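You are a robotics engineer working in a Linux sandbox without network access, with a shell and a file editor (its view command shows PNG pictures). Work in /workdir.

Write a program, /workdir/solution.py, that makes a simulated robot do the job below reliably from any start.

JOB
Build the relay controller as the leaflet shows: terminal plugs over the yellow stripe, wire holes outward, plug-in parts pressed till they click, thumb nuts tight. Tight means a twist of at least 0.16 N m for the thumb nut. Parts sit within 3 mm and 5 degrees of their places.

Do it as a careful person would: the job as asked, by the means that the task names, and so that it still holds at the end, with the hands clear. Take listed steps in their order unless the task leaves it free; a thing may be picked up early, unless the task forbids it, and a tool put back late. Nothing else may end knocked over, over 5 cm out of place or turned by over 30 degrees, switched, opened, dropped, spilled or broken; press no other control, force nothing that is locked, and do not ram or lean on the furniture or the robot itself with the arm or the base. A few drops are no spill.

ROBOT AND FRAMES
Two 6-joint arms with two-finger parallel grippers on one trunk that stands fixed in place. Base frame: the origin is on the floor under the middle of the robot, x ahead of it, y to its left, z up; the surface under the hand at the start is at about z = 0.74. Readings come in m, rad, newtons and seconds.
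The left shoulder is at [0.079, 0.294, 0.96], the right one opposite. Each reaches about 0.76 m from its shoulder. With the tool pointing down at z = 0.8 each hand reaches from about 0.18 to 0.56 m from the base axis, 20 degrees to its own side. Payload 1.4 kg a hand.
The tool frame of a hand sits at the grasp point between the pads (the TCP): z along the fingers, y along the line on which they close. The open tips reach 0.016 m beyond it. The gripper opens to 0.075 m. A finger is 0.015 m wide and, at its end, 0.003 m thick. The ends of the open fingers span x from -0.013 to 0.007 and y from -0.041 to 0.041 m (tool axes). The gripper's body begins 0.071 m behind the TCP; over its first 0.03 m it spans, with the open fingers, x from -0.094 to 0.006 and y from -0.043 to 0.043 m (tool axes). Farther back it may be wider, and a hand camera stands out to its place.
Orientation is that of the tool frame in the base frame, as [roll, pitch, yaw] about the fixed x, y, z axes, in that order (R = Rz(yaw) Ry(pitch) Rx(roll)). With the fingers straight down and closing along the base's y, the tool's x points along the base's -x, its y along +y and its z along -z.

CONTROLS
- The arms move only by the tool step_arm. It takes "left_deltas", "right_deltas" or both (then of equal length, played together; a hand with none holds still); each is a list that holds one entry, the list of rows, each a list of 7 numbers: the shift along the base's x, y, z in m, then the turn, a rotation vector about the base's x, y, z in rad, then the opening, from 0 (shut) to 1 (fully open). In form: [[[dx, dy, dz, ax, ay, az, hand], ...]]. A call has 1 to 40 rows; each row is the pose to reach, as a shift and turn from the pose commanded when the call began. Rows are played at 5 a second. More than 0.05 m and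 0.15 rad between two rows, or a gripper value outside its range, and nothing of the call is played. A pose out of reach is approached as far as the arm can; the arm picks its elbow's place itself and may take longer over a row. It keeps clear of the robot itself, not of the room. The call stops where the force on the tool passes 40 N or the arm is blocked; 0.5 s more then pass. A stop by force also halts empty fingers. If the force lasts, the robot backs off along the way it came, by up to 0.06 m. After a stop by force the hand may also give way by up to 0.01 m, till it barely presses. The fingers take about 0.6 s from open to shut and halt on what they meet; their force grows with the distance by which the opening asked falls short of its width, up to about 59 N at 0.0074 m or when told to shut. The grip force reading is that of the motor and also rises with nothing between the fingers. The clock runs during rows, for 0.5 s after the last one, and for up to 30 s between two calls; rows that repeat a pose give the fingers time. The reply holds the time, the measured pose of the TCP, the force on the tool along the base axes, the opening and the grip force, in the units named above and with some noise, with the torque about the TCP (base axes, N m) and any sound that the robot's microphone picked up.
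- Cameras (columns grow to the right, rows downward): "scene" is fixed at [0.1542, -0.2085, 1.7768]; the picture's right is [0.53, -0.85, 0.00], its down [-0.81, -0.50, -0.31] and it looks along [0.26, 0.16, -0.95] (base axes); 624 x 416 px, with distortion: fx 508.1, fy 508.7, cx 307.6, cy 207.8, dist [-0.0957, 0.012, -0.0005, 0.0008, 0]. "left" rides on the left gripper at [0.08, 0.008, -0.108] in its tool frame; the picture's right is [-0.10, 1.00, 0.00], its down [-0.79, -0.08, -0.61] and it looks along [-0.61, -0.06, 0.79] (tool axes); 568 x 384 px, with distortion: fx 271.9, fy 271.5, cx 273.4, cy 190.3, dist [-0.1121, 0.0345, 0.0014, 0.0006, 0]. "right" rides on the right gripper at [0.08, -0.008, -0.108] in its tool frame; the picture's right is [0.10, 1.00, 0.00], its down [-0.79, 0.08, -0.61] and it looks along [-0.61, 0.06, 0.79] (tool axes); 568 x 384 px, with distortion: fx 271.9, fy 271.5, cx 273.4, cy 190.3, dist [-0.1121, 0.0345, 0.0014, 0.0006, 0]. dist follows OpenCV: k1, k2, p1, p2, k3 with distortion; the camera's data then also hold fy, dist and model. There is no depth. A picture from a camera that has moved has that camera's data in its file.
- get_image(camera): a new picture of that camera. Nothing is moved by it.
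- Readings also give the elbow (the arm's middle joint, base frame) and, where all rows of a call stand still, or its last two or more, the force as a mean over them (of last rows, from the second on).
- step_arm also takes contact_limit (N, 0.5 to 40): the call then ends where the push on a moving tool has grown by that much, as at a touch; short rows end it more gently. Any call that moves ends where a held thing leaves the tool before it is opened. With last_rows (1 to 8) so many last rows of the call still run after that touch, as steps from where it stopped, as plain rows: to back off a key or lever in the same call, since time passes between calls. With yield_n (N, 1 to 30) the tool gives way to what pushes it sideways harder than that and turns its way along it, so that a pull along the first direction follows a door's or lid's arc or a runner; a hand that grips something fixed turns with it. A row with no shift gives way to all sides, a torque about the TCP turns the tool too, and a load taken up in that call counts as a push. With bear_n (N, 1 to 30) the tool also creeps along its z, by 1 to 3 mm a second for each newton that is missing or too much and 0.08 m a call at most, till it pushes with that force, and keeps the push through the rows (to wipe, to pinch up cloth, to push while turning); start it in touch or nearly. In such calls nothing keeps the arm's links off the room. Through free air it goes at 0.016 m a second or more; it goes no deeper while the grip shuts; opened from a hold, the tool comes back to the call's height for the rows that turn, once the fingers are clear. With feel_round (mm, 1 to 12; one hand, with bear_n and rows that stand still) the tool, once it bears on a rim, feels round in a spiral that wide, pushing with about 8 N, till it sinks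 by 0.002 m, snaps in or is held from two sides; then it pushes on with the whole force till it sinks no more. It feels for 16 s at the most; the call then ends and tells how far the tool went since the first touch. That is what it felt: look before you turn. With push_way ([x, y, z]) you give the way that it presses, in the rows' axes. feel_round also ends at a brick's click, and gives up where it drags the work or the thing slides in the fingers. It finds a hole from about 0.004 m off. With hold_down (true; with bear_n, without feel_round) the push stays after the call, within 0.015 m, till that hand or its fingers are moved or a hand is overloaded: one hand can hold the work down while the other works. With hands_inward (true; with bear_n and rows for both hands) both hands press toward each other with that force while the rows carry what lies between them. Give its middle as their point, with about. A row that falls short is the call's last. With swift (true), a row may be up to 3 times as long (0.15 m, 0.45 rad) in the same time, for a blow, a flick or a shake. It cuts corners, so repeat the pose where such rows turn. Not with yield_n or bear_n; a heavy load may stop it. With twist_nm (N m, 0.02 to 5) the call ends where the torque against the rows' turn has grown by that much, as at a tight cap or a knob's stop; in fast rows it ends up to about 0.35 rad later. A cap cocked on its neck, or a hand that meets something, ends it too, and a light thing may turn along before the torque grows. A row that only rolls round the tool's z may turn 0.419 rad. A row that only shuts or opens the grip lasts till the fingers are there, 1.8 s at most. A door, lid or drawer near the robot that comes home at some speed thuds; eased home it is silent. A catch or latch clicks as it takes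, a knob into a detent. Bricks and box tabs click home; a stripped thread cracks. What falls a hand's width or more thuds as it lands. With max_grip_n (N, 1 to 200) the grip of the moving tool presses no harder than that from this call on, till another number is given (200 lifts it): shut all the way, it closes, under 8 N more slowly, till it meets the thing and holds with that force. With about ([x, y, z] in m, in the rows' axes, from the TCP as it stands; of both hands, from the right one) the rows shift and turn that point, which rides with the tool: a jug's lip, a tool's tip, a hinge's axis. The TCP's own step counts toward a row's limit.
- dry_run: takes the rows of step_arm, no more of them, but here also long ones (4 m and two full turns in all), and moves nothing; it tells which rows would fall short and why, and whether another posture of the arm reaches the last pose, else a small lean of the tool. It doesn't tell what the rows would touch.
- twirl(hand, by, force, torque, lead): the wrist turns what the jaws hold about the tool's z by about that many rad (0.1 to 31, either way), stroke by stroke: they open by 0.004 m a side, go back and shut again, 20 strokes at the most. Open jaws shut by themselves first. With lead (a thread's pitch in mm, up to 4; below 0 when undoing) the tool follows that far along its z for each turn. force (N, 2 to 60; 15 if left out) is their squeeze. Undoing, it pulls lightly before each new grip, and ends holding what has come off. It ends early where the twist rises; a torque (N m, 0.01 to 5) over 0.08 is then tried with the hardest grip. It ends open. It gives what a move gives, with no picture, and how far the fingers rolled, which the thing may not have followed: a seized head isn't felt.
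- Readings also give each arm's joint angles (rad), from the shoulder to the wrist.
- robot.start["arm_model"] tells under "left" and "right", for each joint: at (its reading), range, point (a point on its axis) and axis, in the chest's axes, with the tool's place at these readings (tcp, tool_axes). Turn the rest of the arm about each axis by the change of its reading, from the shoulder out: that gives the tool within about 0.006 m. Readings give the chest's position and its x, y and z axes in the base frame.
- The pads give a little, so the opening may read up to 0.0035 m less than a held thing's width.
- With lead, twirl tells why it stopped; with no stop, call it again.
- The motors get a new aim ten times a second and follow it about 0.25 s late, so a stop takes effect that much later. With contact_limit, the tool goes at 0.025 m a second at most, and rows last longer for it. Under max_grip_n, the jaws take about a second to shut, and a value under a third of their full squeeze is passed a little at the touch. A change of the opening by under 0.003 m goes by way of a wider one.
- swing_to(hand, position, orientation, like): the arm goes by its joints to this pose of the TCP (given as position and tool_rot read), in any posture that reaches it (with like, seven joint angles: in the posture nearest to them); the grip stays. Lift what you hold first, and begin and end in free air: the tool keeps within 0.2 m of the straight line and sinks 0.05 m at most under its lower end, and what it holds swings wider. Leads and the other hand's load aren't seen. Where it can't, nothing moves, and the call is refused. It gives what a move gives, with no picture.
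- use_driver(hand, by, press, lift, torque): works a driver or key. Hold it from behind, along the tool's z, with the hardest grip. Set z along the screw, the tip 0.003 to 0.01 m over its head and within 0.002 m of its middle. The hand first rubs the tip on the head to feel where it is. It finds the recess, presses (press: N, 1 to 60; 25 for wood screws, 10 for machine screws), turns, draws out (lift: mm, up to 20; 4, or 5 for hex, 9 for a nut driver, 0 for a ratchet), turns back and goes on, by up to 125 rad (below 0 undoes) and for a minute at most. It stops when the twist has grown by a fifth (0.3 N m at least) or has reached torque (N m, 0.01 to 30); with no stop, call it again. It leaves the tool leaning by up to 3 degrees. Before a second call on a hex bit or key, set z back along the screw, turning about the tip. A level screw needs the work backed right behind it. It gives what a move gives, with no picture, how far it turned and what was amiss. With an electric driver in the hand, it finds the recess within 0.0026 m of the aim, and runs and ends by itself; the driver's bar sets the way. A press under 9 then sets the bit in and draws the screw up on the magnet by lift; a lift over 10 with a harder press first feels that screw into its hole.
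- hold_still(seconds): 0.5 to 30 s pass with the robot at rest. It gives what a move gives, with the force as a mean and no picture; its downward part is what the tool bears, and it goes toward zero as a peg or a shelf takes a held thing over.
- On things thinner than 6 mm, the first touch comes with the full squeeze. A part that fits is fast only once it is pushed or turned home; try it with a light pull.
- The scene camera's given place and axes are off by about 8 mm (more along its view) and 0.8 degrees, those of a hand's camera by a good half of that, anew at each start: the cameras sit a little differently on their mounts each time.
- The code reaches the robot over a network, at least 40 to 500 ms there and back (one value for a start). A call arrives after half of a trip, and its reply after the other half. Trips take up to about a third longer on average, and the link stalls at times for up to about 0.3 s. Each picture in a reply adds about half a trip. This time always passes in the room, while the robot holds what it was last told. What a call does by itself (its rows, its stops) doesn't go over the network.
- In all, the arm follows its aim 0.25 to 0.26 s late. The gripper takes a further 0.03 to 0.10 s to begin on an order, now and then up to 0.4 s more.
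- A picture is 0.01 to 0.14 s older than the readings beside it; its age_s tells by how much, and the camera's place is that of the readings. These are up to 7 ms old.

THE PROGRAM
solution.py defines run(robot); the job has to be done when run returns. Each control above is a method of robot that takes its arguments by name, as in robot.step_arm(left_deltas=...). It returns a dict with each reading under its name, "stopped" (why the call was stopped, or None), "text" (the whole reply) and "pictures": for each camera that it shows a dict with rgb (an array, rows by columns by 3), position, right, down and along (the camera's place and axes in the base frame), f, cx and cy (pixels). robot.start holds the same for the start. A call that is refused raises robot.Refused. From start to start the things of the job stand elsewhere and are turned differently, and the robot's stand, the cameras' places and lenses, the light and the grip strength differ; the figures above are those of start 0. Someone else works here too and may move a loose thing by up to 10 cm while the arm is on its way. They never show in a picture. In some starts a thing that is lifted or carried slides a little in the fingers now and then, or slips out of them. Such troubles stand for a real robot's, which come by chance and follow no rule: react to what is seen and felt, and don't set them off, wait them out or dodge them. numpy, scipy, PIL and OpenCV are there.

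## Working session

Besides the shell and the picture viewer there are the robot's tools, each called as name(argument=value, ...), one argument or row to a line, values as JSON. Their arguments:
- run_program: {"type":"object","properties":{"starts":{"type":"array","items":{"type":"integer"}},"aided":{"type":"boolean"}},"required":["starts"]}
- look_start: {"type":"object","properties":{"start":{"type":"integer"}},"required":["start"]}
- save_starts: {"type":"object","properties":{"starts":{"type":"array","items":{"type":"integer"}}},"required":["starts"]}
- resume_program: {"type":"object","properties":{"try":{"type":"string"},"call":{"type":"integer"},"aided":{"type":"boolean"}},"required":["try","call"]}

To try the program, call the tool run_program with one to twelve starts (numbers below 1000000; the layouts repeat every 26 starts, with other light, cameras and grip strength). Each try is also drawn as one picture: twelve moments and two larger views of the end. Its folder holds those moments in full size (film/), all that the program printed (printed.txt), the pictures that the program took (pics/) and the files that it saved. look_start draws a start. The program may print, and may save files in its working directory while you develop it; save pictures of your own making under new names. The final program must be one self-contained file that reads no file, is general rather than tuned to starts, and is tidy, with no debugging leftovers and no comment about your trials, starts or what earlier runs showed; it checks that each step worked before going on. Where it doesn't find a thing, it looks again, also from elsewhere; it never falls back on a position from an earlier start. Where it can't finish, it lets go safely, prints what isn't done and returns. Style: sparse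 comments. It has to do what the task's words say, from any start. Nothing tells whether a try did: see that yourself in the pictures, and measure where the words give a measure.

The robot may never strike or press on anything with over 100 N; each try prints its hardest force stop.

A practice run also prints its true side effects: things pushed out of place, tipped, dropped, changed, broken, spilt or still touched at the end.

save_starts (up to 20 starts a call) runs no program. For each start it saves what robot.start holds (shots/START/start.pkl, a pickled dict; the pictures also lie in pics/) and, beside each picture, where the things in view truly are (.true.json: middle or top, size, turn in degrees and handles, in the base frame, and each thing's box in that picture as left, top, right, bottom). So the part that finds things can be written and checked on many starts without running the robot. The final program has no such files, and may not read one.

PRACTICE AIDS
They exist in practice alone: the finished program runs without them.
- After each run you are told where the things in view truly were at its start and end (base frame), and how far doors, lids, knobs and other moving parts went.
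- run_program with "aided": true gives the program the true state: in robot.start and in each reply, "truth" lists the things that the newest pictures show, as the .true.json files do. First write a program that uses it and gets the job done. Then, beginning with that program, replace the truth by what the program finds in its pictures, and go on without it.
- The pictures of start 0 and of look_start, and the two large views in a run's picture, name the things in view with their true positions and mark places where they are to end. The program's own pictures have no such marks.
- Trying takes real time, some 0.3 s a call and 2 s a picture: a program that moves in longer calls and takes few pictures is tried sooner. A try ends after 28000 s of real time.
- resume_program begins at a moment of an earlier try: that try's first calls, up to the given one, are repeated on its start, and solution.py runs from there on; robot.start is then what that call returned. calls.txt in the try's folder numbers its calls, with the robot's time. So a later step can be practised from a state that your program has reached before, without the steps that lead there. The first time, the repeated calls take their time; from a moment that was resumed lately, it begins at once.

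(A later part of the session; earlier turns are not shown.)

```bash
cd /workdir; cat src/50_find.py src/60_plan.py
```

```text
# ---------------------------------------------------------------- finding parts

YAWS = turn(2, np.arange(24) * 15 * DEG)
# Upright, upside down, and on each of the four sides.
STANCES = np.array([turn(0, 0), turn(1, np.pi), *turn(1, [np.pi / 2, -np.pi / 2]), *turn(0, [np.pi / 2, -np.pi / 2])])
HALF_TURNS = np.array([np.eye(4), turn(0, np.pi), turn(1, np.pi), turn(2, np.pi)])
JITTER = np.random.default_rng(0).normal(size=(90, 6)) * (np.arange(90) > 0)[:, None]
LOOSE = spread(0.004, 0.15)
FLAT = spread((0.004, 0.004, 1e-5), (1e-4, 1e-4, 0.15))


class Part:
    def __init__(self, kind, T):
        self.kind, self.T, self.fitted = kind, T, False

    @property
    def centre(self):
        return apply(self.T, self.kind.shape.centre)


def about_centre(kind, T, turns):
    centre = pose(p=kind.patch)
    return T @ centre @ turns @ inv(centre)


def tidied(kind, T):
    """The same placement of a round part, with its y axis level and, if both ends are alike, its top up."""
    if kind.reversible and T[2, 2] < 0:
        T = about_centre(kind, T, HALF_TURNS[1])
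    return T @ turn(2, np.arctan2(T[2, 1], T[2, 0])) if kind.round else T


def squared(kind, T):
    """The nearest pose with one of the part's axes plumb, and how far it leans from that."""
    T = tidied(kind, T)
    k = np.argmax(abs(T[2, :3]))
    axis = np.cross(T[:3, k] * np.sign(T[2, k]), EZ)
    lean = np.arcsin(min(norm(axis), 1))
    return about_centre(kind, T, pose(rotation(T[:3, :3].T @ unit(axis) * lean))), lean


def nearest_shots(shots, point, others, count):
    seeing = [shot for shot in shots if shot.sees(point[None], others)[0]]
    return sorted(seeing, key=lambda shot: norm(shot.eye - point))[:count]


def neighbours(things, place):
    return [(shape, T) for shape, T in things
            if shape is not LEAFLET and norm(apply(T, shape.centre) - place) < 0.035 + norm(shape.size) / 2]


def unexplained(kind, shots, known):
    """The pictures without the known things that could be taken for this kind of part."""
    alike = [COLOUR_NAMES.index(c) for c in (("white", "any") if kind is SHORT_SPACER else (kind.colour,))]
    hulls = [apply(T, shape.hull(i, 0.001)) for shape, T in known
             for i in ([0] if shape.size.max() < 0.05 else np.flatnonzero(np.isin(shape.colour, alike)))
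             if kind is not SHORT_SPACER or shape.half[i].max() < 0.04]
    return [shot.without(hulls) for shot in shots]


def painted(paint, shots, poses):
    right, seen = paint.score(shots, poses)
    return right - 0.4 * seen


def climb(paint, shots, T, about, scales):
    """Moves a pose at random, by ever less, to where its colours fit the pictures best."""
    for shrink in (1, 0.7, 0.4):
        steps = JITTER * scales * shrink
        moves = np.tile(np.eye(4), (len(steps), 1, 1))
        moves[:, :3, :3] = Rotation.from_rotvec(steps[:, 3:]).as_matrix()
        centre = apply(T, about)
        moves[:, :3, 3] = centre + steps[:, :3] - moves[:, :3, :3] @ centre
        T = moves[painted(paint, shots, moves @ T).argmax()] @ T
    return T


def refine(kind, shots, T, ground, others, reaches=(5, 3, 2)):
    """Fits a part's pose, stands it on what is under it if it nearly does, and rates the result."""
    T, share = fit_pose(shots, kind.shape, T, reaches, LOOSE, others)
    flat, lean = squared(kind, T)
    gap = apply(flat, kind.shape.corners)[:, 2].min() - ground.height(apply(flat, kind.shape.centre))
    if not kind.large and lean < 8 * DEG and abs(gap) < 0.004:
        flat, flat_share = fit_pose(shots, kind.shape, raised(flat, -gap), (3, 2), FLAT, others)
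        if flat_share > 0.8 * share:
            T, share = flat, max(share, flat_share)
    return tidied(kind, T), share * kind.paint.rating(shots, T, others)


def identify(kind, shots, place, ground, others, hints=()):
    """The pose of such a part near this place that explains the pictures best, and its rating."""
    shots = unexplained(kind, nearest_shots(shots, place, [thing for thing in others if thing[0] is LEAFLET], 5), others)
    if not shots:
        return pose(p=place), 0.0
    others = neighbours(others, place)
    sectors = np.array_split(turn(2, np.arange(-21, 360 / kind.spins - 21, 3) * DEG), 4) if kind.large else [YAWS]
    stances = STANCES[[0] if kind.large else [0, 2] if kind.reversible else [0, 1, 2] if kind.round else range(6)]
    scales = np.array((0.003, 0.003, 0.003, 0.03, 0.03, 0.04) if kind.large else (0.003, 0.003, 0.0015, 0.08, 0.08, 0.15))

    def best_of(poses, count):
        poses = np.array(poses)
        return list(poses[np.argsort(-painted(kind.paint, shots, poses))[:count]])

    seeds = []
    for stance, yaws in itertools.product(stances, sectors):
        poses = yaws @ stance @ pose(p=-kind.patch)
        z = ground.height(place) + 0.004 * kind.large - apply(poses[0], kind.shape.corners)[:, 2].min()
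        seeds.append(climb(kind.paint, shots, best_of(shift(*place[:2], z) @ poses, 1)[0], kind.patch, scales))
    if not kind.large:
        seeds = best_of(seeds, 3)
        turned = [about_centre(kind, T, pose(rotation(T[2, :3] * np.pi / 2))) for T in seeds]
        seeds = best_of(seeds + [climb(kind.paint, shots, T, kind.patch, scales) for T in turned], 4)
    fits = []
    for T in [*seeds, *hints]:
        T = fit_pose(shots, kind.shape, T, (9, 6) if kind.large else (5,), LOOSE, others)[0]
        if not kind.large:
            T = max(about_centre(kind, T, HALF_TURNS), key=lambda twin: kind.paint.rating(shots, twin, others))
        fits.append(refine(kind, shots, T, ground, others, (4, 2, 2)))
    return max(fits, key=lambda fit: fit[1])


def certainty(kind, shots, T, others):
    """How much better this pose fits than the part turned round or over."""
    twins = HALF_TURNS[1:1 if kind.reversible or kind.large else 3 if kind.spins > 1 else 4]
    rivals = [kind.paint.rating(shots, twin, others) for twin in about_centre(kind, T, twins)]
    return kind.paint.rating(shots, T, others) - max(rivals, default=0)


def find_leaflet(shots):
    x, y, yaw = (a.ravel() for a in np.mgrid[0.22:0.4:0.012, -0.16:0.2:0.018, -0.36:0.37:0.06])
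    poses = turn(2, yaw) @ turn(1, -LEAFLET_SLOPE)
    poses[:, :3, 3] = np.c_[x, y, np.full(len(x), TABLE_Z)]
    shots = nearest_shots(shots, np.array([0.32, 0.0, 0.04]), (), 5)
    scores = np.concatenate([painted(LEAFLET_PRINT, shots, some) for some in np.array_split(poses, 8)])
    return climb(LEAFLET_PRINT, shots, poses[scores.argmax()], np.zeros(3), np.array([0.005, 0.008, 0, 0, 0, 0.03]))


class Evidence:
    """How the pictures colour each spot just above the ground."""

    CELL = 0.004

    def __init__(self, shots, low, high, ground, leaflet):
        grid = np.mgrid[low[0]:high[0]:self.CELL, low[1]:high[1]:self.CELL, :1][..., 0].transpose(1, 2, 0)
        grid[..., 2] = ndimage.grey_opening(ground.height(grid), 3) + 0.01
        self.grid, self.shots, self.views = grid, shots, []
        clear = (apply(inv(leaflet), grid)[..., 2] > 0) | (abs(apply(inv(leaflet), grid)[..., 1]) > 0.215)
        for shot in shots:
            uv = shot.project(grid)
            weight = shot.sees(grid, [(LEAFLET, leaflet)], uv) * clear / np.maximum(norm(grid - shot.eye), 0.25)
            self.views.append((np.int16(np.rint(uv)), np.float32(weight)))

    def places(self, kind, known):
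        """Spots that show the kind's colour, best first."""
        found, total = 0, 2
        for shot, (uv, weight) in zip(unexplained(kind, self.shots, known), self.views):
            weight = weight * shot.shows(uv)
            found, total = found + weight * shot.like(kind.colour, uv), total + weight
        span = min(np.median(kind.shape.size), 0.026)
        found = ndimage.gaussian_filter(found / total, 0.25 * span / self.CELL)
        peaks = (found == ndimage.maximum_filter(found, 2 * round(0.7 * span / self.CELL) + 1)) & (found > 0.1)
        return self.grid[peaks][np.argsort(-found[peaks])]


# ---------------------------------------------------------------- planning grips

TILTS = (np.arange(72) - 36) * 5 * DEG
CLOSINGS = np.array([turn(2, np.pi / 2), np.eye(4), turn(0, np.pi / 2)])
TO_PINCH = pose(p=PINCH)
REGRIP_COST = 4.0
RELEASE_GAP = 0.003
# Inexact grips for awkward parts, with what they cost: shifted, twisted or leaning.
FUDGES = [(TO_PINCH @ shift(x * MM, 0, 0) @ turn(2, twist * DEG) @ turn(0, lean * DEG) @ inv(TO_PINCH),
           abs(x) / 3 + (twist / 10) ** 2 + (lean / 10) ** 2)
          for x in (0, -3, 3) for twist in (0, -12, 12, -24, 24) for lean in (0, -10, 10, -20, 20) if not (x and lean)]


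def holds_of(kind):
    """Every way to pinch a part: the tool's pose in the part's frame, and the axis along which it closes."""
    holds, axes = [], []
    for axis, flip in itertools.product(np.flatnonzero(kind.spans)[int(kind.round):], HALF_TURNS[:2]):
        holds.append(pose(p=kind.shape.centre if axis == 2 else kind.pinch) @ CLOSINGS[axis] @ flip @ turn(1, TILTS))
        axes += [axis] * len(TILTS)
    return np.concatenate(holds) @ inv(TO_PINCH), np.array(axes)


def downward(tools):
    return (abs(tools[..., 2, 1]) < 0.45) & (tools[..., 2, 2] < -0.55)


def effort(arm, tools):
    """What it costs the arm to come down to these poses."""
    cost = np.full(tools.shape[:-2], np.inf)
    down = downward(tools)
    cost[down] = arm.strain(tools[down]) + 2.5 * np.arccos(-tools[down][:, 2, 2].clip(-1, 1)) ** 2
    return cost


def crowding(terrain, tools, width, floor=0.001):
    """A cost for tool poses that come near other things; infinite where they touch."""
    probes = gripper_probes(width)
    fingers, body = probes[:-len(BODY_PROBES)], BODY_PROBES
    cost = np.where(terrain.clearance(tools, fingers, 0.002) > floor, 0, np.inf)
    cost += 0.7 * (terrain.clearance(tools, fingers, 0.006) < floor)
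    return cost + np.interp(terrain.clearance(tools, body, 0.008), (0.004, 0.02), (1, 0), np.inf)


def cheapest(costs, extra):
    """The index and size of the least sum of a cost and an extra one that is slow to work out."""
    order = np.argsort(costs)[:np.isfinite(costs).sum()]
    best, least = None, np.inf
    for start in range(0, len(order), 150):
        some = order[start:start + 150]
        if costs[some[0]] >= least:
            break
        sums = costs[some] + extra(some)
        if sums.min() < least:
            best, least = some[sums.argmin()], sums.min()
    return best, least


class Grip:
    """A way to take a part, and once it is taken, the tool's pose in the part's frame."""

    def __init__(self, arm, part, hold, axis, gap, cost):
        self.arm, self.part, self.hold, self.axis, self.gap, self.cost = arm, part, hold, axis, gap, cost
        self.span, self.tries = part.kind.spans[axis], 0

    @property
    def holding(self):
        return abs(self.arm.width - self.span) < 0.005 and "left the tool" not in str(self.arm.stopped)

    @property
    def wedged(self):
        """A nut that is cocked in the fingers keeps them wider apart."""
        return self.part.kind is NUT and self.arm.width > NUT.spans[0] - 0.0007

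    @property
    def T(self):
        return self.arm.tool @ inv(self.hold)


class Plan:
    """The cheapest ways to get a kind of part to its goals, if need be by setting it down and taking it anew."""

    def __init__(self, bench, kind, goals):
        self.bench, self.kind = bench, kind
        self.spins = turn(2, np.arange(kind.spins) * 2 * np.pi / kind.spins)
        self.goals = (np.array(goals)[:, None] @ self.spins).reshape(-1, 4, 4)
        if kind.reversible:
            self.goals = np.concatenate([self.goals, about_centre(kind, self.goals, HALF_TURNS[2])])
        self.holds, self.axes = holds_of(kind)
        terrain = bench.terrain()
        finish = np.array([[self.fitting(arm, hold, kind.spans[axis], terrain)[1] for hold, axis in zip(self.holds, self.axes)]
                           for arm in bench.arms])
        self.rests, taking, leaving = self.staging()
        self.held = finish
        for _ in range(4):
            self.resting = (taking + self.held[:, None]).min((0, 2)) + REGRIP_COST
            self.held = np.minimum(finish, (leaving + self.resting[:, None]).min(1, initial=np.inf))

    def fitting(self, arm, hold, span, terrain):
        """The best goal for a part that is held in this way, and its cost."""
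        if not downward(hold) and not (self.kind.reversible and downward(HALF_TURNS[2] @ hold)):
            return None, np.inf
        if self.kind is NUT and hold[2, 2] > -np.cos(23 * DEG):
            return None, np.inf
        tools = self.goals @ hold
        k, cost = cheapest(effort(arm, tools) + effort(arm, raised(tools, STUD_TOP - self.goals[0, 2, 3])),
                           lambda some: crowding(terrain, tools[some], span + 2 * RELEASE_GAP))
        return (None, cost) if k is None else (self.goals[k], cost)

    def spots(self):
        """Free places for setting a part down, spread over the mat."""
        if self.kind.large:
            return np.array([[-0.015, y, 0.008] for y in (0.245, -0.245)])
        grid = np.mgrid[-0.07:0.18:0.008, -0.36:0.36:0.008, :1].reshape(3, -1).T
        terrain = self.bench.terrain()
        grid = grid[(abs(terrain.height(grid, 0.026)) < 0.001) & (terrain.height(grid, 0.04) < 0.009)]
        wishes = [(0.11, y, 0) for y in (-0.12, 0, 0.12)] + [(-0.02, y, 0) for y in (-0.245, -0.15, 0.15, 0.245)]
        return grid[np.unique([norm(grid - wish).argmin() for wish in wishes])]

    def staging(self):
        """Poses in which a part can be set down, and what it costs each arm to take or leave it there with each hold."""
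        kind, shape = self.kind, self.kind.shape
        stances = STANCES[[0] if kind.large else [0, 1, 2, 3] if kind.round else range(6)]
        turns = (YAWS[:, None] @ stances @ pose(p=-shape.centre)).reshape(-1, 4, 4)
        turns[:, 2, 3] -= (shape.corners @ turns[:, 2, :3].T + turns[:, 2, 3]).min(0)
        across, along = (np.einsum("rij,hj->irh", turns[:, :3, :3], self.holds[:, :3, k]) for k in (1, 2))
        yaw = np.rint(np.arctan2(-across[0], across[1]) / (15 * DEG)).astype(int) % 24
        tilt = np.rint(np.arctan2(along[0] * across[1] - along[1] * across[0], -along[2]) / (5 * DEG) + 36).astype(int) % 72
        askew = np.where(abs(across[2]) < 0.1, 0, np.inf) + np.where(kind.round & (abs(turns[:, 2:3, 2]) < 0.5), 6, 0)
        terrain = self.bench.terrain(*self.bench.loose(kind)[:kind.large])
        rests, taking, leaving = [], [], []
        for spot in self.spots():
            tools = tool_pose(spot + 0.013 * EZ, np.arange(24)[:, None] * 15 * DEG, TILTS) @ inv(TO_PINCH)
            ease = np.array([effort(arm, tools) for arm in self.bench.arms])
            usable = np.isfinite(ease).any(0)
            ease[:, usable] += crowding(terrain, tools[usable], 0.036)
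            tipped = np.min([np.roll(ease, k, -1) + 0.5 * k * k for k in self.tips()], 0)
            poses = pose(p=spot) @ turns
            free = terrain.clearance(poses, kind.paint.points, 0.006) > -0.001
            rests.append(poses[free])
            taking.append((ease[:, yaw, tilt] + askew)[:, free])
            leaving.append((tipped[:, yaw, tilt] + askew)[:, free])
        return np.concatenate(rests), np.concatenate(taking, 1), np.concatenate(leaving, 1)

    def tips(self):
        """By how many steps of tilt a part may lean when it is let go, and still settle."""
        most = 0 if self.kind.large else 1 if self.kind is LONG_SPACER else 3
        return np.arange(-most, most + 1)

    def leaving(self, grip):
        """The best pose in which to let go of a held part for now, the pose that it settles in, and the cost."""
        terrain, tips = self.bench.terrain(), self.tips()
        tools = (self.rests[:, None] @ grip.hold @ TO_PINCH @ turn(1, tips * 5 * DEG) @ inv(TO_PINCH)).reshape(-1, 4, 4)
        costs = (self.resting[:, None] + 0.5 * tips ** 2).ravel() + effort(grip.arm, tools)
        width = grip.span + 2 * RELEASE_GAP

        def grounded(some):
            low = np.minimum(terrain.clearance(tools[some] @ inv(grip.hold), self.kind.paint.points, 0),
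                             terrain.clearance(tools[some], gripper_probes(width)[:-len(BODY_PROBES)], 0.002) - 0.0015)
            out = tools[some].copy()
            out[..., 2, 3] -= low
            return out

        def extra(some):
            drop = terrain.clearance(grounded(some) @ inv(grip.hold), self.kind.paint.points, 0)
            return crowding(terrain, grounded(some), width) + (drop / 0.003) ** 2

        k, cost = cheapest(costs, extra)
        return (None, None, cost) if k is None else (grounded(k) @ inv(grip.hold), self.rests[k // len(tips)], cost)

    def taking(self, part):
        """The best grip on a part as it lies."""
        grips = [self.best_grip(part, arm, held, FUDGES[:1]) for arm, held in zip(self.bench.arms, self.held)]
        if min(grip.cost for grip in grips) > 3 * REGRIP_COST:
            grips += [self.best_grip(part, arm, held, FUDGES[1:]) for arm, held in zip(self.bench.arms, self.held)]
        return min(grips, key=lambda grip: grip.cost)

    def best_grip(self, part, arm, held, fudges):
        kind, terrain = self.kind, self.bench.terrain(part)
        tools = (part.T @ (self.spins if kind.round else np.eye(4)[None]))[:, None] @ self.holds
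        usable = downward(tools) & np.isfinite(held)
        index = np.tile(np.nonzero(usable)[1], len(fudges))
        costs = np.repeat([cost for _, cost in fudges], usable.sum()) + held[index]
        tools = np.concatenate([tools[usable] @ fudge for fudge, _ in fudges])
        costs += effort(arm, tools) + 5 * tools[:, 2, 1] ** 2
        top = apply(part.T, kind.paint.points)[:, 2].max()
        rolling = kind.round and abs(part.T[2, 2]) < 0.7
        best = Grip(arm, part, None, 1, 0, np.inf)
        for axis, (gap, narrow) in itertools.product(np.unique(self.axes), ((0.011, 0), (0.007, 0.3), (0.003, 1.3))):
            width = kind.spans[axis] + 2 * gap
            fingers = np.vstack([gripper_probes(w)[:-len(BODY_PROBES)] for w in (width, kind.spans[axis])])
            highest = part.centre[2] - 0.001 if rolling and axis < 2 else top - 0.0035

            def clear(some):
                out = tools[some].copy()
                out[..., 2, 3] += np.maximum(0.002 - terrain.clearance(out, fingers, 0.002), 0)
                return out

            def extra(some):
                out = clear(some)
                depth = highest - (out[:, 2, :3] @ fingers.T + out[:, 2, 3:]).min(1)
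                return crowding(terrain, out, width) + np.interp(depth, (0, 0.003), (2, 0), np.inf)

            k, cost = cheapest(np.where((self.axes[index] == axis) & (costs + narrow < best.cost), costs + narrow, np.inf), extra)
            if cost < best.cost:
                best = Grip(arm, part, inv(part.T) @ clear(k), axis, gap, cost)
        return best
```

```bash
cd /workdir; cat src/30_models.py
```

```text
# ---------------------------------------------------------------- the kit
# All places are in the mat's frame: origin under the middle of the base plate, x away from the yellow stripe.
# A part's own frame has these axes once it is fitted, and its origin in the middle of its underside.

CORNERS = list(itertools.product((1, -1), (1, -1)))
TABLE_Z = -8 * MM
PLATE_Z = 5 * MM
STUD_TOP = 67 * MM
STUDS = [np.array([52.5 * a, 80 * b]) * MM for a, b in CORNERS]


def around(middle, half):
    return middle - half, middle + half


def level(z):
    return z, z


def fixture_solids():
    solids = [box((-93.7, 203.6), 388.6, (-8, 0), "mat", "pale", 0.3),
              box(73.1, 103.9, (0, 5), "pale", "mat", 0.5),
              box((-73.3, -63.8), 60.2, level(5), "amber"),
              box((187.7, 199.8), 55, level(0), "amber", weight=0.5)]
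    for a, b in CORNERS:
        solids += [box(around(25 * a, 7.1), around(97 * b, 2.1), level(5), "dark", "pale"),
                   rod(52.5 * a, 80 * b, 2.35, (5, 67), "any", weight=0.3),
                   box((73.4 * a, 82.6 * a), (75 * b, 113.6 * b), (0, 4.5), "dark"),
                   box((50 * a, 82.6 * a), (104.6 * b, 113.6 * b), (0, 4.5), "dark")]
    solids += [box((-69.8, 39.9), around(y, 3.95), (0, 7.8), "dark", "mat") for y in (195, 295, -195, -295)]
    return solids + [rod(x, y, 1.8, (0, 7), "any", weight=0) for x in (100, 165) for y in range(-300, -100, 50)]


FIXTURE = Shape(fixture_solids(), 6)
MAT_POINTS = np.array([(x, y, 0) for x in range(-85, 200, 15) for y in range(-375, 380, 15)
                       if x > 90 or abs(y) > 120]) * MM


LEAFLET = Shape([box((7, 307), 210, (-8, 0), "pale")], 100)
LEAFLET_SLOPE = 60 * DEG
LEAFLET_PRINT = Paint(Shape([box((24, 76), (-140, -62), level(0), "green"), box((35, 57), (68, 134), level(0), "green"),
                             box((20, 80), (-46, -30), level(0), "pale"), box((20, 80), (-172, -156), level(0), "pale"),
                             *(box((116, 131), around(y, 21), level(0), "green") for y in (-151, -50, 50, 151))], 100), 16)

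BOARD_Z = PLATE_Z + 12 * MM
SEAT_Z = 4.6 * MM
RIM_Z = 11 * MM
COVER_Z = BOARD_Z + 39.6 * MM
SOCKETS = {"relay": [(38, 0), (38, 40), (38, -40)], "processor module": [(-4, 57)],
           "green plug": [(-49.5, 28)], "orange plug": [(-49.5, -30)]}


def board_solids():
    def socket(name, length, width, colour, weight=1.0):
        return [box(around(x, length), around(y, width), (1.6, 10.9), colour, weight=weight) for x, y in SOCKETS[name]]

    return [box(62.5, 90, (0, 1.6), "green", weight=0), box(62.5, 90, level(1.6), "green"),
            *(rod(52.5 * a, 80 * b, 3.2, level(1.6), "any", "green") for a, b in CORNERS),
            *socket("relay", 16.4, 12.3, "dark"), *socket("processor module", 20.3, 15.3, "dark"),
            *socket("green plug", 9.6, 18.1, "green", 0.3), *socket("orange plug", 9.5, 14.3, "orange"),
            box(around(-6, 13), 19.1, (1.6, 27), "navy"), box(around(-6, 9), 16, level(27), "white", "navy"),
            rod(4, -52, 5, (1.6, 20), "any", weight=0.5), rod(-12, -68, 4, (1.6, 16), "any", weight=0.5)]


def cover_solids():
    return [box(62.5, 90, level(3), "any", weight=0.3), rod(0, 0, 10.9, (3, 20), "dark"),
            *(box((58.5 * a, 62.6 * a), 70, (2.6, 3.4), "dark") for a in (1, -1))]


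def tube_solids(length, colour, bore):
    return [rod(0, 0, 6.4, (0, length), colour), *(rod(0, 0, 3, level(z), bore, colour) for z in (-0.01, length))]


def plug_solids(poles, colour):
    places = 7.8 * (np.arange(poles) - (poles - 1) / 2)
    return [box(7.4, 4 * poles - 0.1, (0, 20.8), colour),
            *(box(level(-7.4), around(y, 2.4), (9.5, 16.3), "black", colour, 0.3) for y in places),
            *(rod(0, y, 2.4, level(20.8), "metal", colour, 0.3) for y in places)]


class Kind:
    """A sort of part. It is spotted by a patch of its colour and pinched at a point, across any axis with a span."""

    def __init__(self, name, solids, colour, count, pinch, spins=1, spans=None, reversible=False, patch=None):
        self.name, self.colour, self.count, self.spins, self.reversible = name, colour, count, spins, reversible
        self.large, self.round = spans is not None, spins > 2
        self.shape = self.shaded = Shape(solids, 5 if self.large else 2)
        self.paint = Paint(self.shape, 12 if self.large else np.median(self.shape.size) / MM / 4.5)
        self.pinch = np.array(pinch) * MM
        self.patch = self.shape.centre if patch is None else np.array(patch) * MM
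        self.spans = np.array(spans) * MM if self.large else self.shape.size
        if colour == "nylon":
            self.shaded = Shape([dict(solids[0], colour="any"), *(dict(s, outside="any") for s in solids[1:])], 2)

    def track(self, shot, T, reaches, doubt, others=()):
        """Fits and rates the pose of such a part under the hand, in whose shade nylon shows no colour to go by."""
        T, share = fit_pose([shot], self.shaded, T, reaches, doubt, others)
        return T, share * (self.paint.rating([shot], T, others) if self.shaded is self.shape else 0.8)


SHORT_SPACER = Kind("short spacer", tube_solids(12, "nylon", "dark"), "nylon", 4, (0, 0, 9), 24, reversible=True)
LONG_SPACER = Kind("long spacer", tube_solids(38, "dark", "dark"), "dark", 4, (0, 0, 25), 24, reversible=True)
RELAY = Kind("relay", [box(13.9, 9.9, (0, 30), "amber"), box(14.05, 10.05, (2, 8.4), "dark", weight=0.5),
                       box(10, 8.2, level(30), "pale", "amber")], "amber", 3, (0, 0, 21), 2)
ORANGE_PLUG = Kind("orange plug", plug_solids(3, "orange"), "orange", 1, (0, 0, 17))
GREEN_PLUG = Kind("green plug", plug_solids(4, "green"), "green", 1, (0, 0, 17))
MODULE = Kind("processor module", [box(17.9, 12.9, (0, 18.4), "navy"), box((-16, 4.9), 10.5, level(18.9), "metal", "navy")],
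              "navy", 1, (0, 0, 16))
NUT = Kind("thumb nut", [rod(0, 0, 11.8, (4, 14), "red"), rod(0, 0, 6, (0, 4), "amber", weight=0.5),
                         rod(0, 0, 2.7, level(14), "red", "red")], "red", 4, (0, 0, 9.5), 24, patch=(0, 0, 9))
BOARD = Kind("board", board_solids(), "orange", 1, (-6, 0, 15), spans=(26, 38, 0), patch=(-49.5, -30, 6))
COVER = Kind("cover", cover_solids(), "dark", 1, (0, 0, 12), 2, spans=(22, 22, 0))
ORDER = (SHORT_SPACER, BOARD, RELAY, ORANGE_PLUG, GREEN_PLUG, MODULE, LONG_SPACER, COVER, NUT)
STACK_Z = {SHORT_SPACER: PLATE_Z, BOARD: BOARD_Z, LONG_SPACER: BOARD_Z + 1.6 * MM, COVER: COVER_Z, NUT: COVER_Z + 3 * MM}
SMALL_KINDS = (RELAY, MODULE, GREEN_PLUG, ORANGE_PLUG, NUT, LONG_SPACER, SHORT_SPACER)


# ---------------------------------------------------------------- the gripper

# The outline that the hand's camera sees of a finger, in mm in the tool frame, y counted from its pad.
FINGER_OUTLINE = np.array([[7.3, 21.34, -46.35], [7.29, 7.34, -12.91], [7.06, 2.53, 14.69], [6.39, 0.05, 14.67],
                           [-4.11, 0.14, 15.15], [-16.57, 0.11, 1.28], [-48.42, 2.29, -33.78]]) * MM
FINGER_HULLS = [np.array(hull) * MM for hull in (
    [[7, 0, 15], [7, 2.5, 15], [-4, 0, 15], [-4, 2.5, 15], [7.3, 0, -13], [7.3, 7.4, -13], [-29, 0, -13], [-29, 7.4, -13]],
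    [[7.3, 0, -13], [7.3, 7.4, -13], [-29, 0, -13], [-29, 7.4, -13], [7.3, 24, -52], [7.3, 24, -71], [7.3, 1, -71],
     [-65, 2, -52], [-65, 24, -52], [-80, 2, -71], [-80, 24, -71]])]
PALM_HULL = np.array(list(itertools.product((-94, 7), (-58, 58), (-63, -100)))) * MM
FULL_OPENING = 0.075
PINCH = np.array([0, 0, 9]) * MM


def finger_probes():
    points = []
    for z in (15, 11, 6, 0, -7, -15, -24, -34, -46, -58):
        back, thickness = np.interp(z, (-58, 1, 15), (-72, -17, -5)), np.interp(z, (-50, -13, 15), (23, 7.4, 3))
        points += itertools.product(np.linspace(back, 7, 2 + int((7 - back) / 8)), (0, thickness), (z,))
    return np.array(points) * MM


FINGER_PROBES = finger_probes()
BODY_PROBES = np.vstack([
    list(itertools.product(np.linspace(-94, 7, 9), np.linspace(-48, 48, 9), (-68,))),
    list(itertools.product((-96, -45, 0), (-45, 0, 45), (-100, -135, -170))),
    apply(shift(80, 0, -108) @ turn(1, -38 * DEG), list(itertools.product((-24, 0, 24), (-30, -15, 0, 15, 30), (5, -12, -30))))]) * MM


def gripper_probes(width):
    finger = FINGER_PROBES + EY * width / 2
    return np.vstack([finger, finger * [1, -1, 1], BODY_PROBES])


class Fingers:
    """The outline of both fingers at one opening, for matching like a Shape."""

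    def __init__(self, width):
        self.weight = np.ones(1)
        self.colour, self.outside = (np.array([COLOUR_NAMES.index(c)]) for c in ("dark", "any"))
        rows = []
        for a, b, n in zip(FINGER_OUTLINE, FINGER_OUTLINE[1:], (16, 12, 2, 2, 4, 24)):
            along = unit(b - a)
            for t, side in itertools.product((np.arange(n) + 0.5) / n, (1, -1)):
                rows.append(np.array([a + t * (b - a) + EY * width / 2, along, np.cross(along, EX - EZ)]) * [1, side, 1])
        self.rows = np.array(rows)

    def edges(self, eye):
        n = len(self.rows)
        return np.zeros(n, int), *self.rows.transpose(1, 0, 2), np.ones(n, bool)


def gripper_mask(shot, mount, width):
    hulls = [(hull + EY * width / 2) * [1, side, 1] for hull in FINGER_HULLS for side in (1, -1)] + [PALM_HULL]
    return cv2.dilate(np.uint8(shot_at(shot, mount).without(hulls).blocked), np.ones((5, 5), np.uint8)) > 0


# ---------------------------------------------------------------- obstacles

class Terrain:
    """The height of whatever stands on the table, on a grid."""

    CELL = 0.002
    ORIGIN = np.array([-0.2, -0.64])
    CELLS = np.array([420, 640])

    def __init__(self, things, ground=None):
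        self.heights = np.full(self.CELLS, TABLE_Z, np.float32) if ground is None else ground.heights.copy()
        self.grown = {0: self.heights}
        for shape, T in things:
            self.stamp(shape, T)

    def cells(self, points):
        index = np.clip(np.rint((points[..., :2] - self.ORIGIN) / self.CELL).astype(int), 0, self.CELLS - 1)
        return index[..., 0], index[..., 1]

    def stamp(self, shape, T):
        rows, columns = self.cells(apply(T, shape.corners))
        index = np.mgrid[rows.min():rows.max() + 1, columns.min():columns.max() + 1].reshape(2, -1).T
        eye = apply(T, shape.centre) + 100 * EZ
        for some in np.array_split(index, 1 + len(index) // 4000):
            rays = np.c_[some * self.CELL + self.ORIGIN, np.zeros(len(some))] - eye
            top = eye[2] * (1 - shape.entry(apply(inv(T), eye), rays @ T[:3, :3], 1e-5, ...).min(1))
            self.heights[tuple(some.T)] = np.maximum(self.heights[tuple(some.T)], top)

    def height(self, points, margin=0.0):
        n = round(margin / self.CELL)
        if n not in self.grown:
            self.grown[n] = cv2.dilate(self.heights, np.uint8(np.hypot(*np.mgrid[-n:n + 1, -n:n + 1]) < n + 0.5))
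        return self.grown[n][self.cells(points)]

    def clearance(self, poses, probes, margin):
        """How far the probes of each pose stay above everything within the margin of them."""
        world = probes @ np.swapaxes(poses[..., :3, :3], -1, -2) + poses[..., None, :3, 3]
        return (world[..., 2] - self.height(world, margin)).min(-1)
```

```bash
cd /workdir; cat dev/lib.py; cat t44.py; cat t45.py; cat show.py; ls runs | tail -14; grep -n "long\|stock\|sought" runs/019_start142/trace.txt | head -40
```

```text
import glob
for _f in sorted(glob.glob('/workdir/src/*.py')): exec(compile(open(_f).read(),_f,'exec'))
_s=open('/workdir/dev/fix.py').read().split('\n',1)[1]; exec(_s)
def replay(run):
    L=load(run); st=L[0][2]
    sc=Shot(dict(st['pictures']['scene'],rgb=cv2.imread(f'{run}/pics/000_scene.png')[:,:,::-1].copy())); sc.balance()
    site,score=match_mat(sc,shift(.38,0,.748),0.25,np.arange(-10,11,2)*DEG)
    cams={h:HandCamera(Calibration(h,site),inv(rd(st,h))@Shot(dict(st['pictures'][h],rgb=sc.raw)).T) for h in HANDS}
    for h in HANDS: cams[h].find_mount([dict(st['pictures'][h],rgb=cv2.imread(f'{run}/pics/000_{h}.png')[:,:,::-1].copy())])
    for h in HANDS: cams[h].locate(dict(st['pictures'][h],rgb=cv2.imread(f'{run}/pics/000_{h}.png')[:,:,::-1].copy()),jq(st,h),.075,[(FIXTURE,np.eye(4))],[])
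    S=[]; thing=None
    for n,kw,r in L:
        if n=='note':
            if kw=='thing': thing=r
        elif 'left_position' in r: last=r
        elif n=='get_image' and kw['camera']!='scene':
            h=kw['camera']; q=(jq(last,h)+inverse(h,rd(last,h)))/2; pred=cams[h].calibration.tool(q)
            s=cams[h].locate(dict(r['pictures'][h],rgb=rgb(run,r)),q,last[h+'_grip_width'],[(FIXTURE,np.eye(4))],[]); s.thing=thing; s.hand=h; s.file=r['file']; thing=None; s.innov=offset_of(s.tool,pred); S.append(s)
    return site,cams,S
TRUE_SITE={0: (0.347, -0.005), 1: (0.397, -0.005), 2: (0.347, 0.045), 3: (0.397, -0.005), 4: (0.397, -0.005), 5: (0.397, -0.055), 6: (0.347, 0.045), 7: (0.347, -0.155), 8: (0.397, -0.005), 9: (0.347, -0.055), 10: (0.397, -0.055), 11: (0.347, 0.045), 12: (0.397, -0.105), 13: (0.347, -0.055), 14: (0.347, 0.045), 15: (0.347, -0.155), 16: (0.447, -0.055), 17: (0.347, -0.105), 18: (0.397, -0.055), 19: (0.397, -0.005), 20: (0.397, -0.055), 21: (0.397, -0.155), 22: (0.397, -0.005), 23: (0.347, -0.105), 24: (0.347, -0.105), 25: (0.397, -0.005)}
def truth_pose(st,t):
    c=np.array(t['centre'])-[*TRUE_SITE[st],.748]
    return pose(p=c)@turn(2,(t['yaw']+90)*DEG)@shift(0,0,-t['size'][2]/2)
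def rect(s,T,xs,ys,z,sc=5,grid=10):
    X,Y=np.meshgrid(np.arange(xs,-xs,-1/sc),np.arange(ys,-ys,-1/sc),indexing='ij')
    im=np.clip(s.colours(s.project(apply(T,np.stack([X,Y,0*X+z],-1)*MM)))*255,0,255).astype(np.uint8)[:,:,::-1].copy()
    if grid:
        for x in range(-(xs//grid)*grid,xs+1,grid):
            for y in range(-(ys//grid)*grid,ys+1,grid): cv2.circle(im,(int((ys-y)*sc),int((xs-x)*sc)),2 if x%50==0 and y%50==0 else 1,(0,0,255) if x and y else (0,255,255),-1)
    return im
KINDS={k.name:k for k in (BOARD,COVER,*SMALL_KINDS)}
def trace(*a): pass
def mmdeg(o): return np.r_[o[:3]*1e3,o[3:]/DEG]
np.set_printoptions(precision=2,suppress=True,linewidth=200)
def fmt(a): return '<%.1f %.1f %.1f | %.1f %.1f %.1f>' % (*a[:3, 3] * 1e3, *Rotation.from_matrix(a[:3, :3]).as_euler('xyz', degrees=True))
class Run:
    def __init__(s,name):
        s.dir=sorted(glob.glob(f'/workdir/runs/{name}'))[-1]; s.L=load(s.dir); s.N={int(r['file'].split('_')[0]):r for n,kw,r in s.L if n=='note' and kw=='shot'}
    def shot(s,k):
        r=s.N[k]; T=r['T']
        x=Shot(dict(rgb=cv2.imread(f"{s.dir}/pics/{r['file']}")[:,:,::-1].copy(),f=r['focal'][0],fy=r['focal'][1],cx=r['centre'][0],cy=r['centre'][1],dist=r['dist'],right=T[:3,0],down=T[:3,1],along=T[:3,2],position=T[:3,3]))
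        x.gain=r['gain']; x.tool=r['tool']; x.share=r['share']; x.blocked=gripper_mask(x,r['mount'],r['width']); x.r=r
        x.things=[(KINDS[n].shape,T) for n,T,f in r['parts']]; return x
def zoom(s,p,items=(),r=40,sc=4):
    return crop(draw(s,items,sc),s.project(np.array(p))+.5,r,sc)
def moves(d):
    """yields hand, kw, aim joints per row, q before, q after, reply, whether the aim is exactly known"""
    L=[x for x in load(d) if x[0]!='note']; aim={h:rd(L[0][2],h) for h in HANDS}; ok={h:True for h in HANDS}; last=L[0][2]; Q=lambda r,h:(jq(r,h)+inverse(h,rd(r,h)))/2
    for i,(n,kw,r) in enumerate(L):
        if n=='swing_to': aim[kw['hand']]=pose(Rotation.from_euler('xyz',kw['orientation']).as_matrix(),kw['position']); ok[kw['hand']]=True
        if n=='twirl': aim[kw['hand']]=rd(r,kw['hand']); ok[kw['hand']]=False
        if n=='step_arm':
            for h in HANDS:
                if h+'_deltas' in kw:
                    P=np.array([moved_by(aim[h],np.array(x[:6])) for x in kw[h+'_deltas'][0]]); aim[h]=P[-1]
                    if r.get('stopped') or 'bear_n' in kw or 'out of reach' in r['text'] or "robot's body" in r['text']: aim[h]=rd(r,h); ok[h]=False
                    yield i,h,kw,inverse(h,P),Q(last,h),Q(r,h),r,ok[h]
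        if 'left_position' in r: last=r
import re
def extra(r): return ' / '.join(x for x in r['text'].split('\n') if not re.match(r'(time|left_|right_|chest|stops so|left joints|right joints)',x))
import sys; sys.path.insert(0,'dev')
exec(open('dev/lib.py').read())
R=Run('015_start20'); ks=[k for k in R.N if 556<=k<=567]; S=[R.shot(k) for k in ks]
parts=[Part(KINDS[n],T) for n,T,f in S[0].r['parts'] if not(n=='long spacer' and not f)]
floor=Terrain([(FIXTURE,np.eye(4))]); ground=Terrain([(p.kind.shape,p.T) for p in parts if p.kind.large],floor)
ground.heights[:] = ndimage.grey_opening(ground.heights, 3)
others=[(FIXTURE,np.eye(4)),*[(p.kind.shape,p.T) for p in parts]]; G=shift(.0525,.08,STACK_Z[LONG_SPACER])
for n in (2,3,4):
    T,r=identify(LONG_SPACER,S[:n],apply(G,LONG_SPACER.patch),ground,others,[G]); print(n,fmt(T),r)
cv2.imwrite('v/a.png',np.hstack([zoom(s,G[:3,3],[(LONG_SPACER.shape,T)],r=60,sc=3) for s in S]))
import sys; sys.path.insert(0,'dev')
exec(open('dev/lib.py').read())
R=Run(sys.argv[1]); p=np.array([float(x) for x in sys.argv[3].split(',')])*MM; ims=[]; r=int(sys.argv[4]) if len(sys.argv)>4 else 70
ks=[]
for a in sys.argv[2].split(','):
    ks+=[int(a)] if '-' not in a else [k for k in sorted(R.N) if int(a.split('-')[0])<=k<=int(a.split('-')[1])]
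for k in ks:
    s=R.shot(k)
    uv=s.project(p)
    if not(0<uv[0]<568 and 0<uv[1]<384): continue
    im=cv2.resize(zoom(s,p,[],r=r,sc=2),(280,280)); cv2.putText(im,str(k),(3,16),0,.6,(0,255,255),2); ims.append(im)
while len(ims)%5: ims.append(ims[0]*0)
cv2.imwrite('v/a.png',np.vstack([np.hstack(ims[i:i+5]) for i in range(0,len(ims),5)]))
exec(open('dev/lib.py').read())
import sys
ims=[]; Rs={}
for a in sys.argv[1:]:
    d,ks=a.split(':')
    R=Rs.setdefault(d,Run(d))
    for k in map(int,ks.split(',')):
        s=R.shot(k)
        im=draw(s,[(FIXTURE,np.eye(4))]+s.things,1)
        cv2.putText(im,f'{d[4:]}:{k} {s.share:.2f}',(5,378),0,.5,(0,255,255),1); ims.append(im)
while len(ims)%3 and len(ims)>3: ims.append(0*ims[0])
cv2.imwrite('v/a.png',np.vstack([np.hstack(ims[i:i+3]) for i in range(0,len(ims),3)]))
017_start3
018_start3
019_start130
019_start132
019_start133
019_start136
019_start137
019_start139
019_start142
019_start143
019_start146
019_start147
019_start150
019_start151
1:  56   56.2 065 stock 20
279: 526  742.4 575 inspect long spacer 2 1.150 1.518 <80.0 -378.2 0.0 | 0.0 -0.0 143.7>
280: 526  742.4 575 ==== long spacer right 0.167 0.011 <80.0 -378.2 0.0 | 0.0 -0.0 143.7> <80.0 -378.2 34.0 | 180.0 0.0 -111.3>
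296: 555  781.6 605 inspect long spacer 2 1.064 1.380 <137.0 -352.9 0.0 | -0.0 -0.0 -176.7>
297: 555  781.6 605 ==== long spacer right 0.444 0.011 <137.0 -352.9 0.0 | -0.0 -0.0 -176.7> <137.0 -352.9 34.0 | 180.0 -0.0 -101.7>
313: 585  823.4 636 inspect long spacer 2 1.154 1.470 <203.7 -311.6 -0.4 | 0.0 -0.4 161.9>
314: 585  823.4 636 ==== long spacer right 1.218 0.011 <203.7 -311.6 -0.4 | 0.0 -0.4 161.9> <203.5 -309.4 33.3 | 179.7 -14.8 -78.1>
330: 614  865.1 665 inspect long spacer 2 0.376 1.154 <-145.8 -163.2 -7.4 | -0.0 -86.5 88.9>
331: 617  868.8 669 inspect long spacer 3 0.428 1.168 <-146.0 -200.6 -7.7 | -0.0 -89.8 -90.2>
332: 620  875.9 672 inspect long spacer 4 0.371 1.090 <-146.0 -161.9 -7.3 | -0.0 -89.9 89.9>
333: 620  875.9 672 ==== long spacer right 22.523 0.011 <-146.0 -161.9 -7.3 | -0.0 -89.9 89.9> <-142.9 -180.9 9.8 | -179.9 -20.0 179.9>
339: 630  890.6 677 MISHAP the long spacer isn't in the fingers
340: 645  903.5 697 sought long spacer [-0.1 -0.2 -0.0] <-144.6 -186.9 -11.2 | 0.0 -88.6 89.4>
341: 651  917.0 704 inspect long spacer 2 0.280 0.919 <-145.6 -187.3 -8.4 | 0.0 -89.9 90.0>
342: 654  923.7 707 inspect long spacer 3 0.324 0.942 <-145.5 -188.3 -5.9 | 0.0 -89.8 90.2>
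343: 657  928.7 710 inspect long spacer 4 0.243 0.936 <-145.7 -188.0 -6.4 | 0.0 -89.9 90.2>
344: 657  928.7 710 ==== long spacer right 22.744 0.011 <-145.7 -188.0 -6.4 | 0.0 -89.9 90.2> <-144.1 -207.0 9.7 | -179.9 -10.0 -179.8>
350: 667  942.1 715 MISHAP the long spacer isn't in the fingers
351: 682  954.7 735 sought long spacer [-0.1 -0.2 -0.0] <-143.2 -46.7 -13.2 | -0.0 -25.6 -35.3>
352: 689  969.1 743 inspect long spacer 2 0.146 1.051 <-148.8 -31.3 -1.6 | 73.7 -90.0 0.0>
353: 692  975.9 746 inspect long spacer 3 0.179 0.885 <-150.1 -32.5 -2.6 | 0.0 -81.2 84.2>
354: 695  979.2 749 inspect long spacer 4 0.143 0.891 <-150.1 -32.4 -2.6 | 0.0 -81.3 84.2>
355: 710  996.2 764 sought long spacer [-0.1 -0.0 0.0] <-143.4 30.5 -12.6 | 0.0 -79.8 -84.4>
356: 716 1006.0 770 inspect long spacer 2 0.266 0.753 <-146.7 29.2 -7.8 | -0.0 -89.8 -89.9>
357: 719 1012.5 773 inspect long spacer 3 0.275 1.033 <-146.6 28.0 -7.7 | -0.0 -89.9 -89.9>
358: 722 1018.1 776 inspect long spacer 4 0.227 0.923 <-146.5 27.1 -7.8 | -0.0 -89.1 -90.7>
359: 722 1018.1 776 ==== long spacer left 23.464 0.011 <-146.5 27.1 -7.8 | -0.0 -89.1 -90.7> <-146.3 46.0 9.5 | 179.1 -0.0 179.3>
366: 733 1034.1 782 MISHAP the long spacer isn't in the fingers
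367: 751 1052.9 806 sought long spacer [-0.1 0.0 -0.0] <-150.8 211.6 -0.1 | 0.0 -78.0 82.6>
368: 757 1059.6 812 inspect long spacer 2 0.093 0.769 <-144.1 180.2 -8.0 | 0.0 -51.9 -91.1>
369: 760 1064.0 815 inspect long spacer 3 0.072 0.771 <-156.9 199.6 -8.0 | -0.0 -0.0 0.7>
370: 775 1086.0 831 sought long spacer [-0.2 0.2 0.0] <-58.6 36.1 8.8 | -0.0 -88.9 -82.1>
371: 781 1100.5 837 inspect long spacer 2 0.294 0.901 <-60.5 71.5 8.0 | 0.0 -88.1 92.9>
372: 784 1106.5 840 inspect long spacer 3 0.394 0.870 <-58.9 33.3 9.4 | -0.0 -86.6 -89.6>
373: 787 1110.5 843 inspect long spacer 4 0.414 0.855 <-58.6 33.6 8.9 | -0.0 -85.6 -89.2>
374: 787 1110.5 843 MISHAP the fingers can't get at the long spacer
375: 794 1123.7 850 inspect long spacer 2 0.500 0.958 <-58.6 31.8 9.2 | 0.0 -88.3 -90.3>
376: 794 1123.7 850 MISHAP the fingers can't get at the long spacer
377: 801 1135.5 858 inspect long spacer 2 0.567 0.960 <-58.2 31.1 8.1 | 0.0 -87.7 -91.0>
378: 801 1135.5 858 MISHAP the fingers can't get at the long spacer
```

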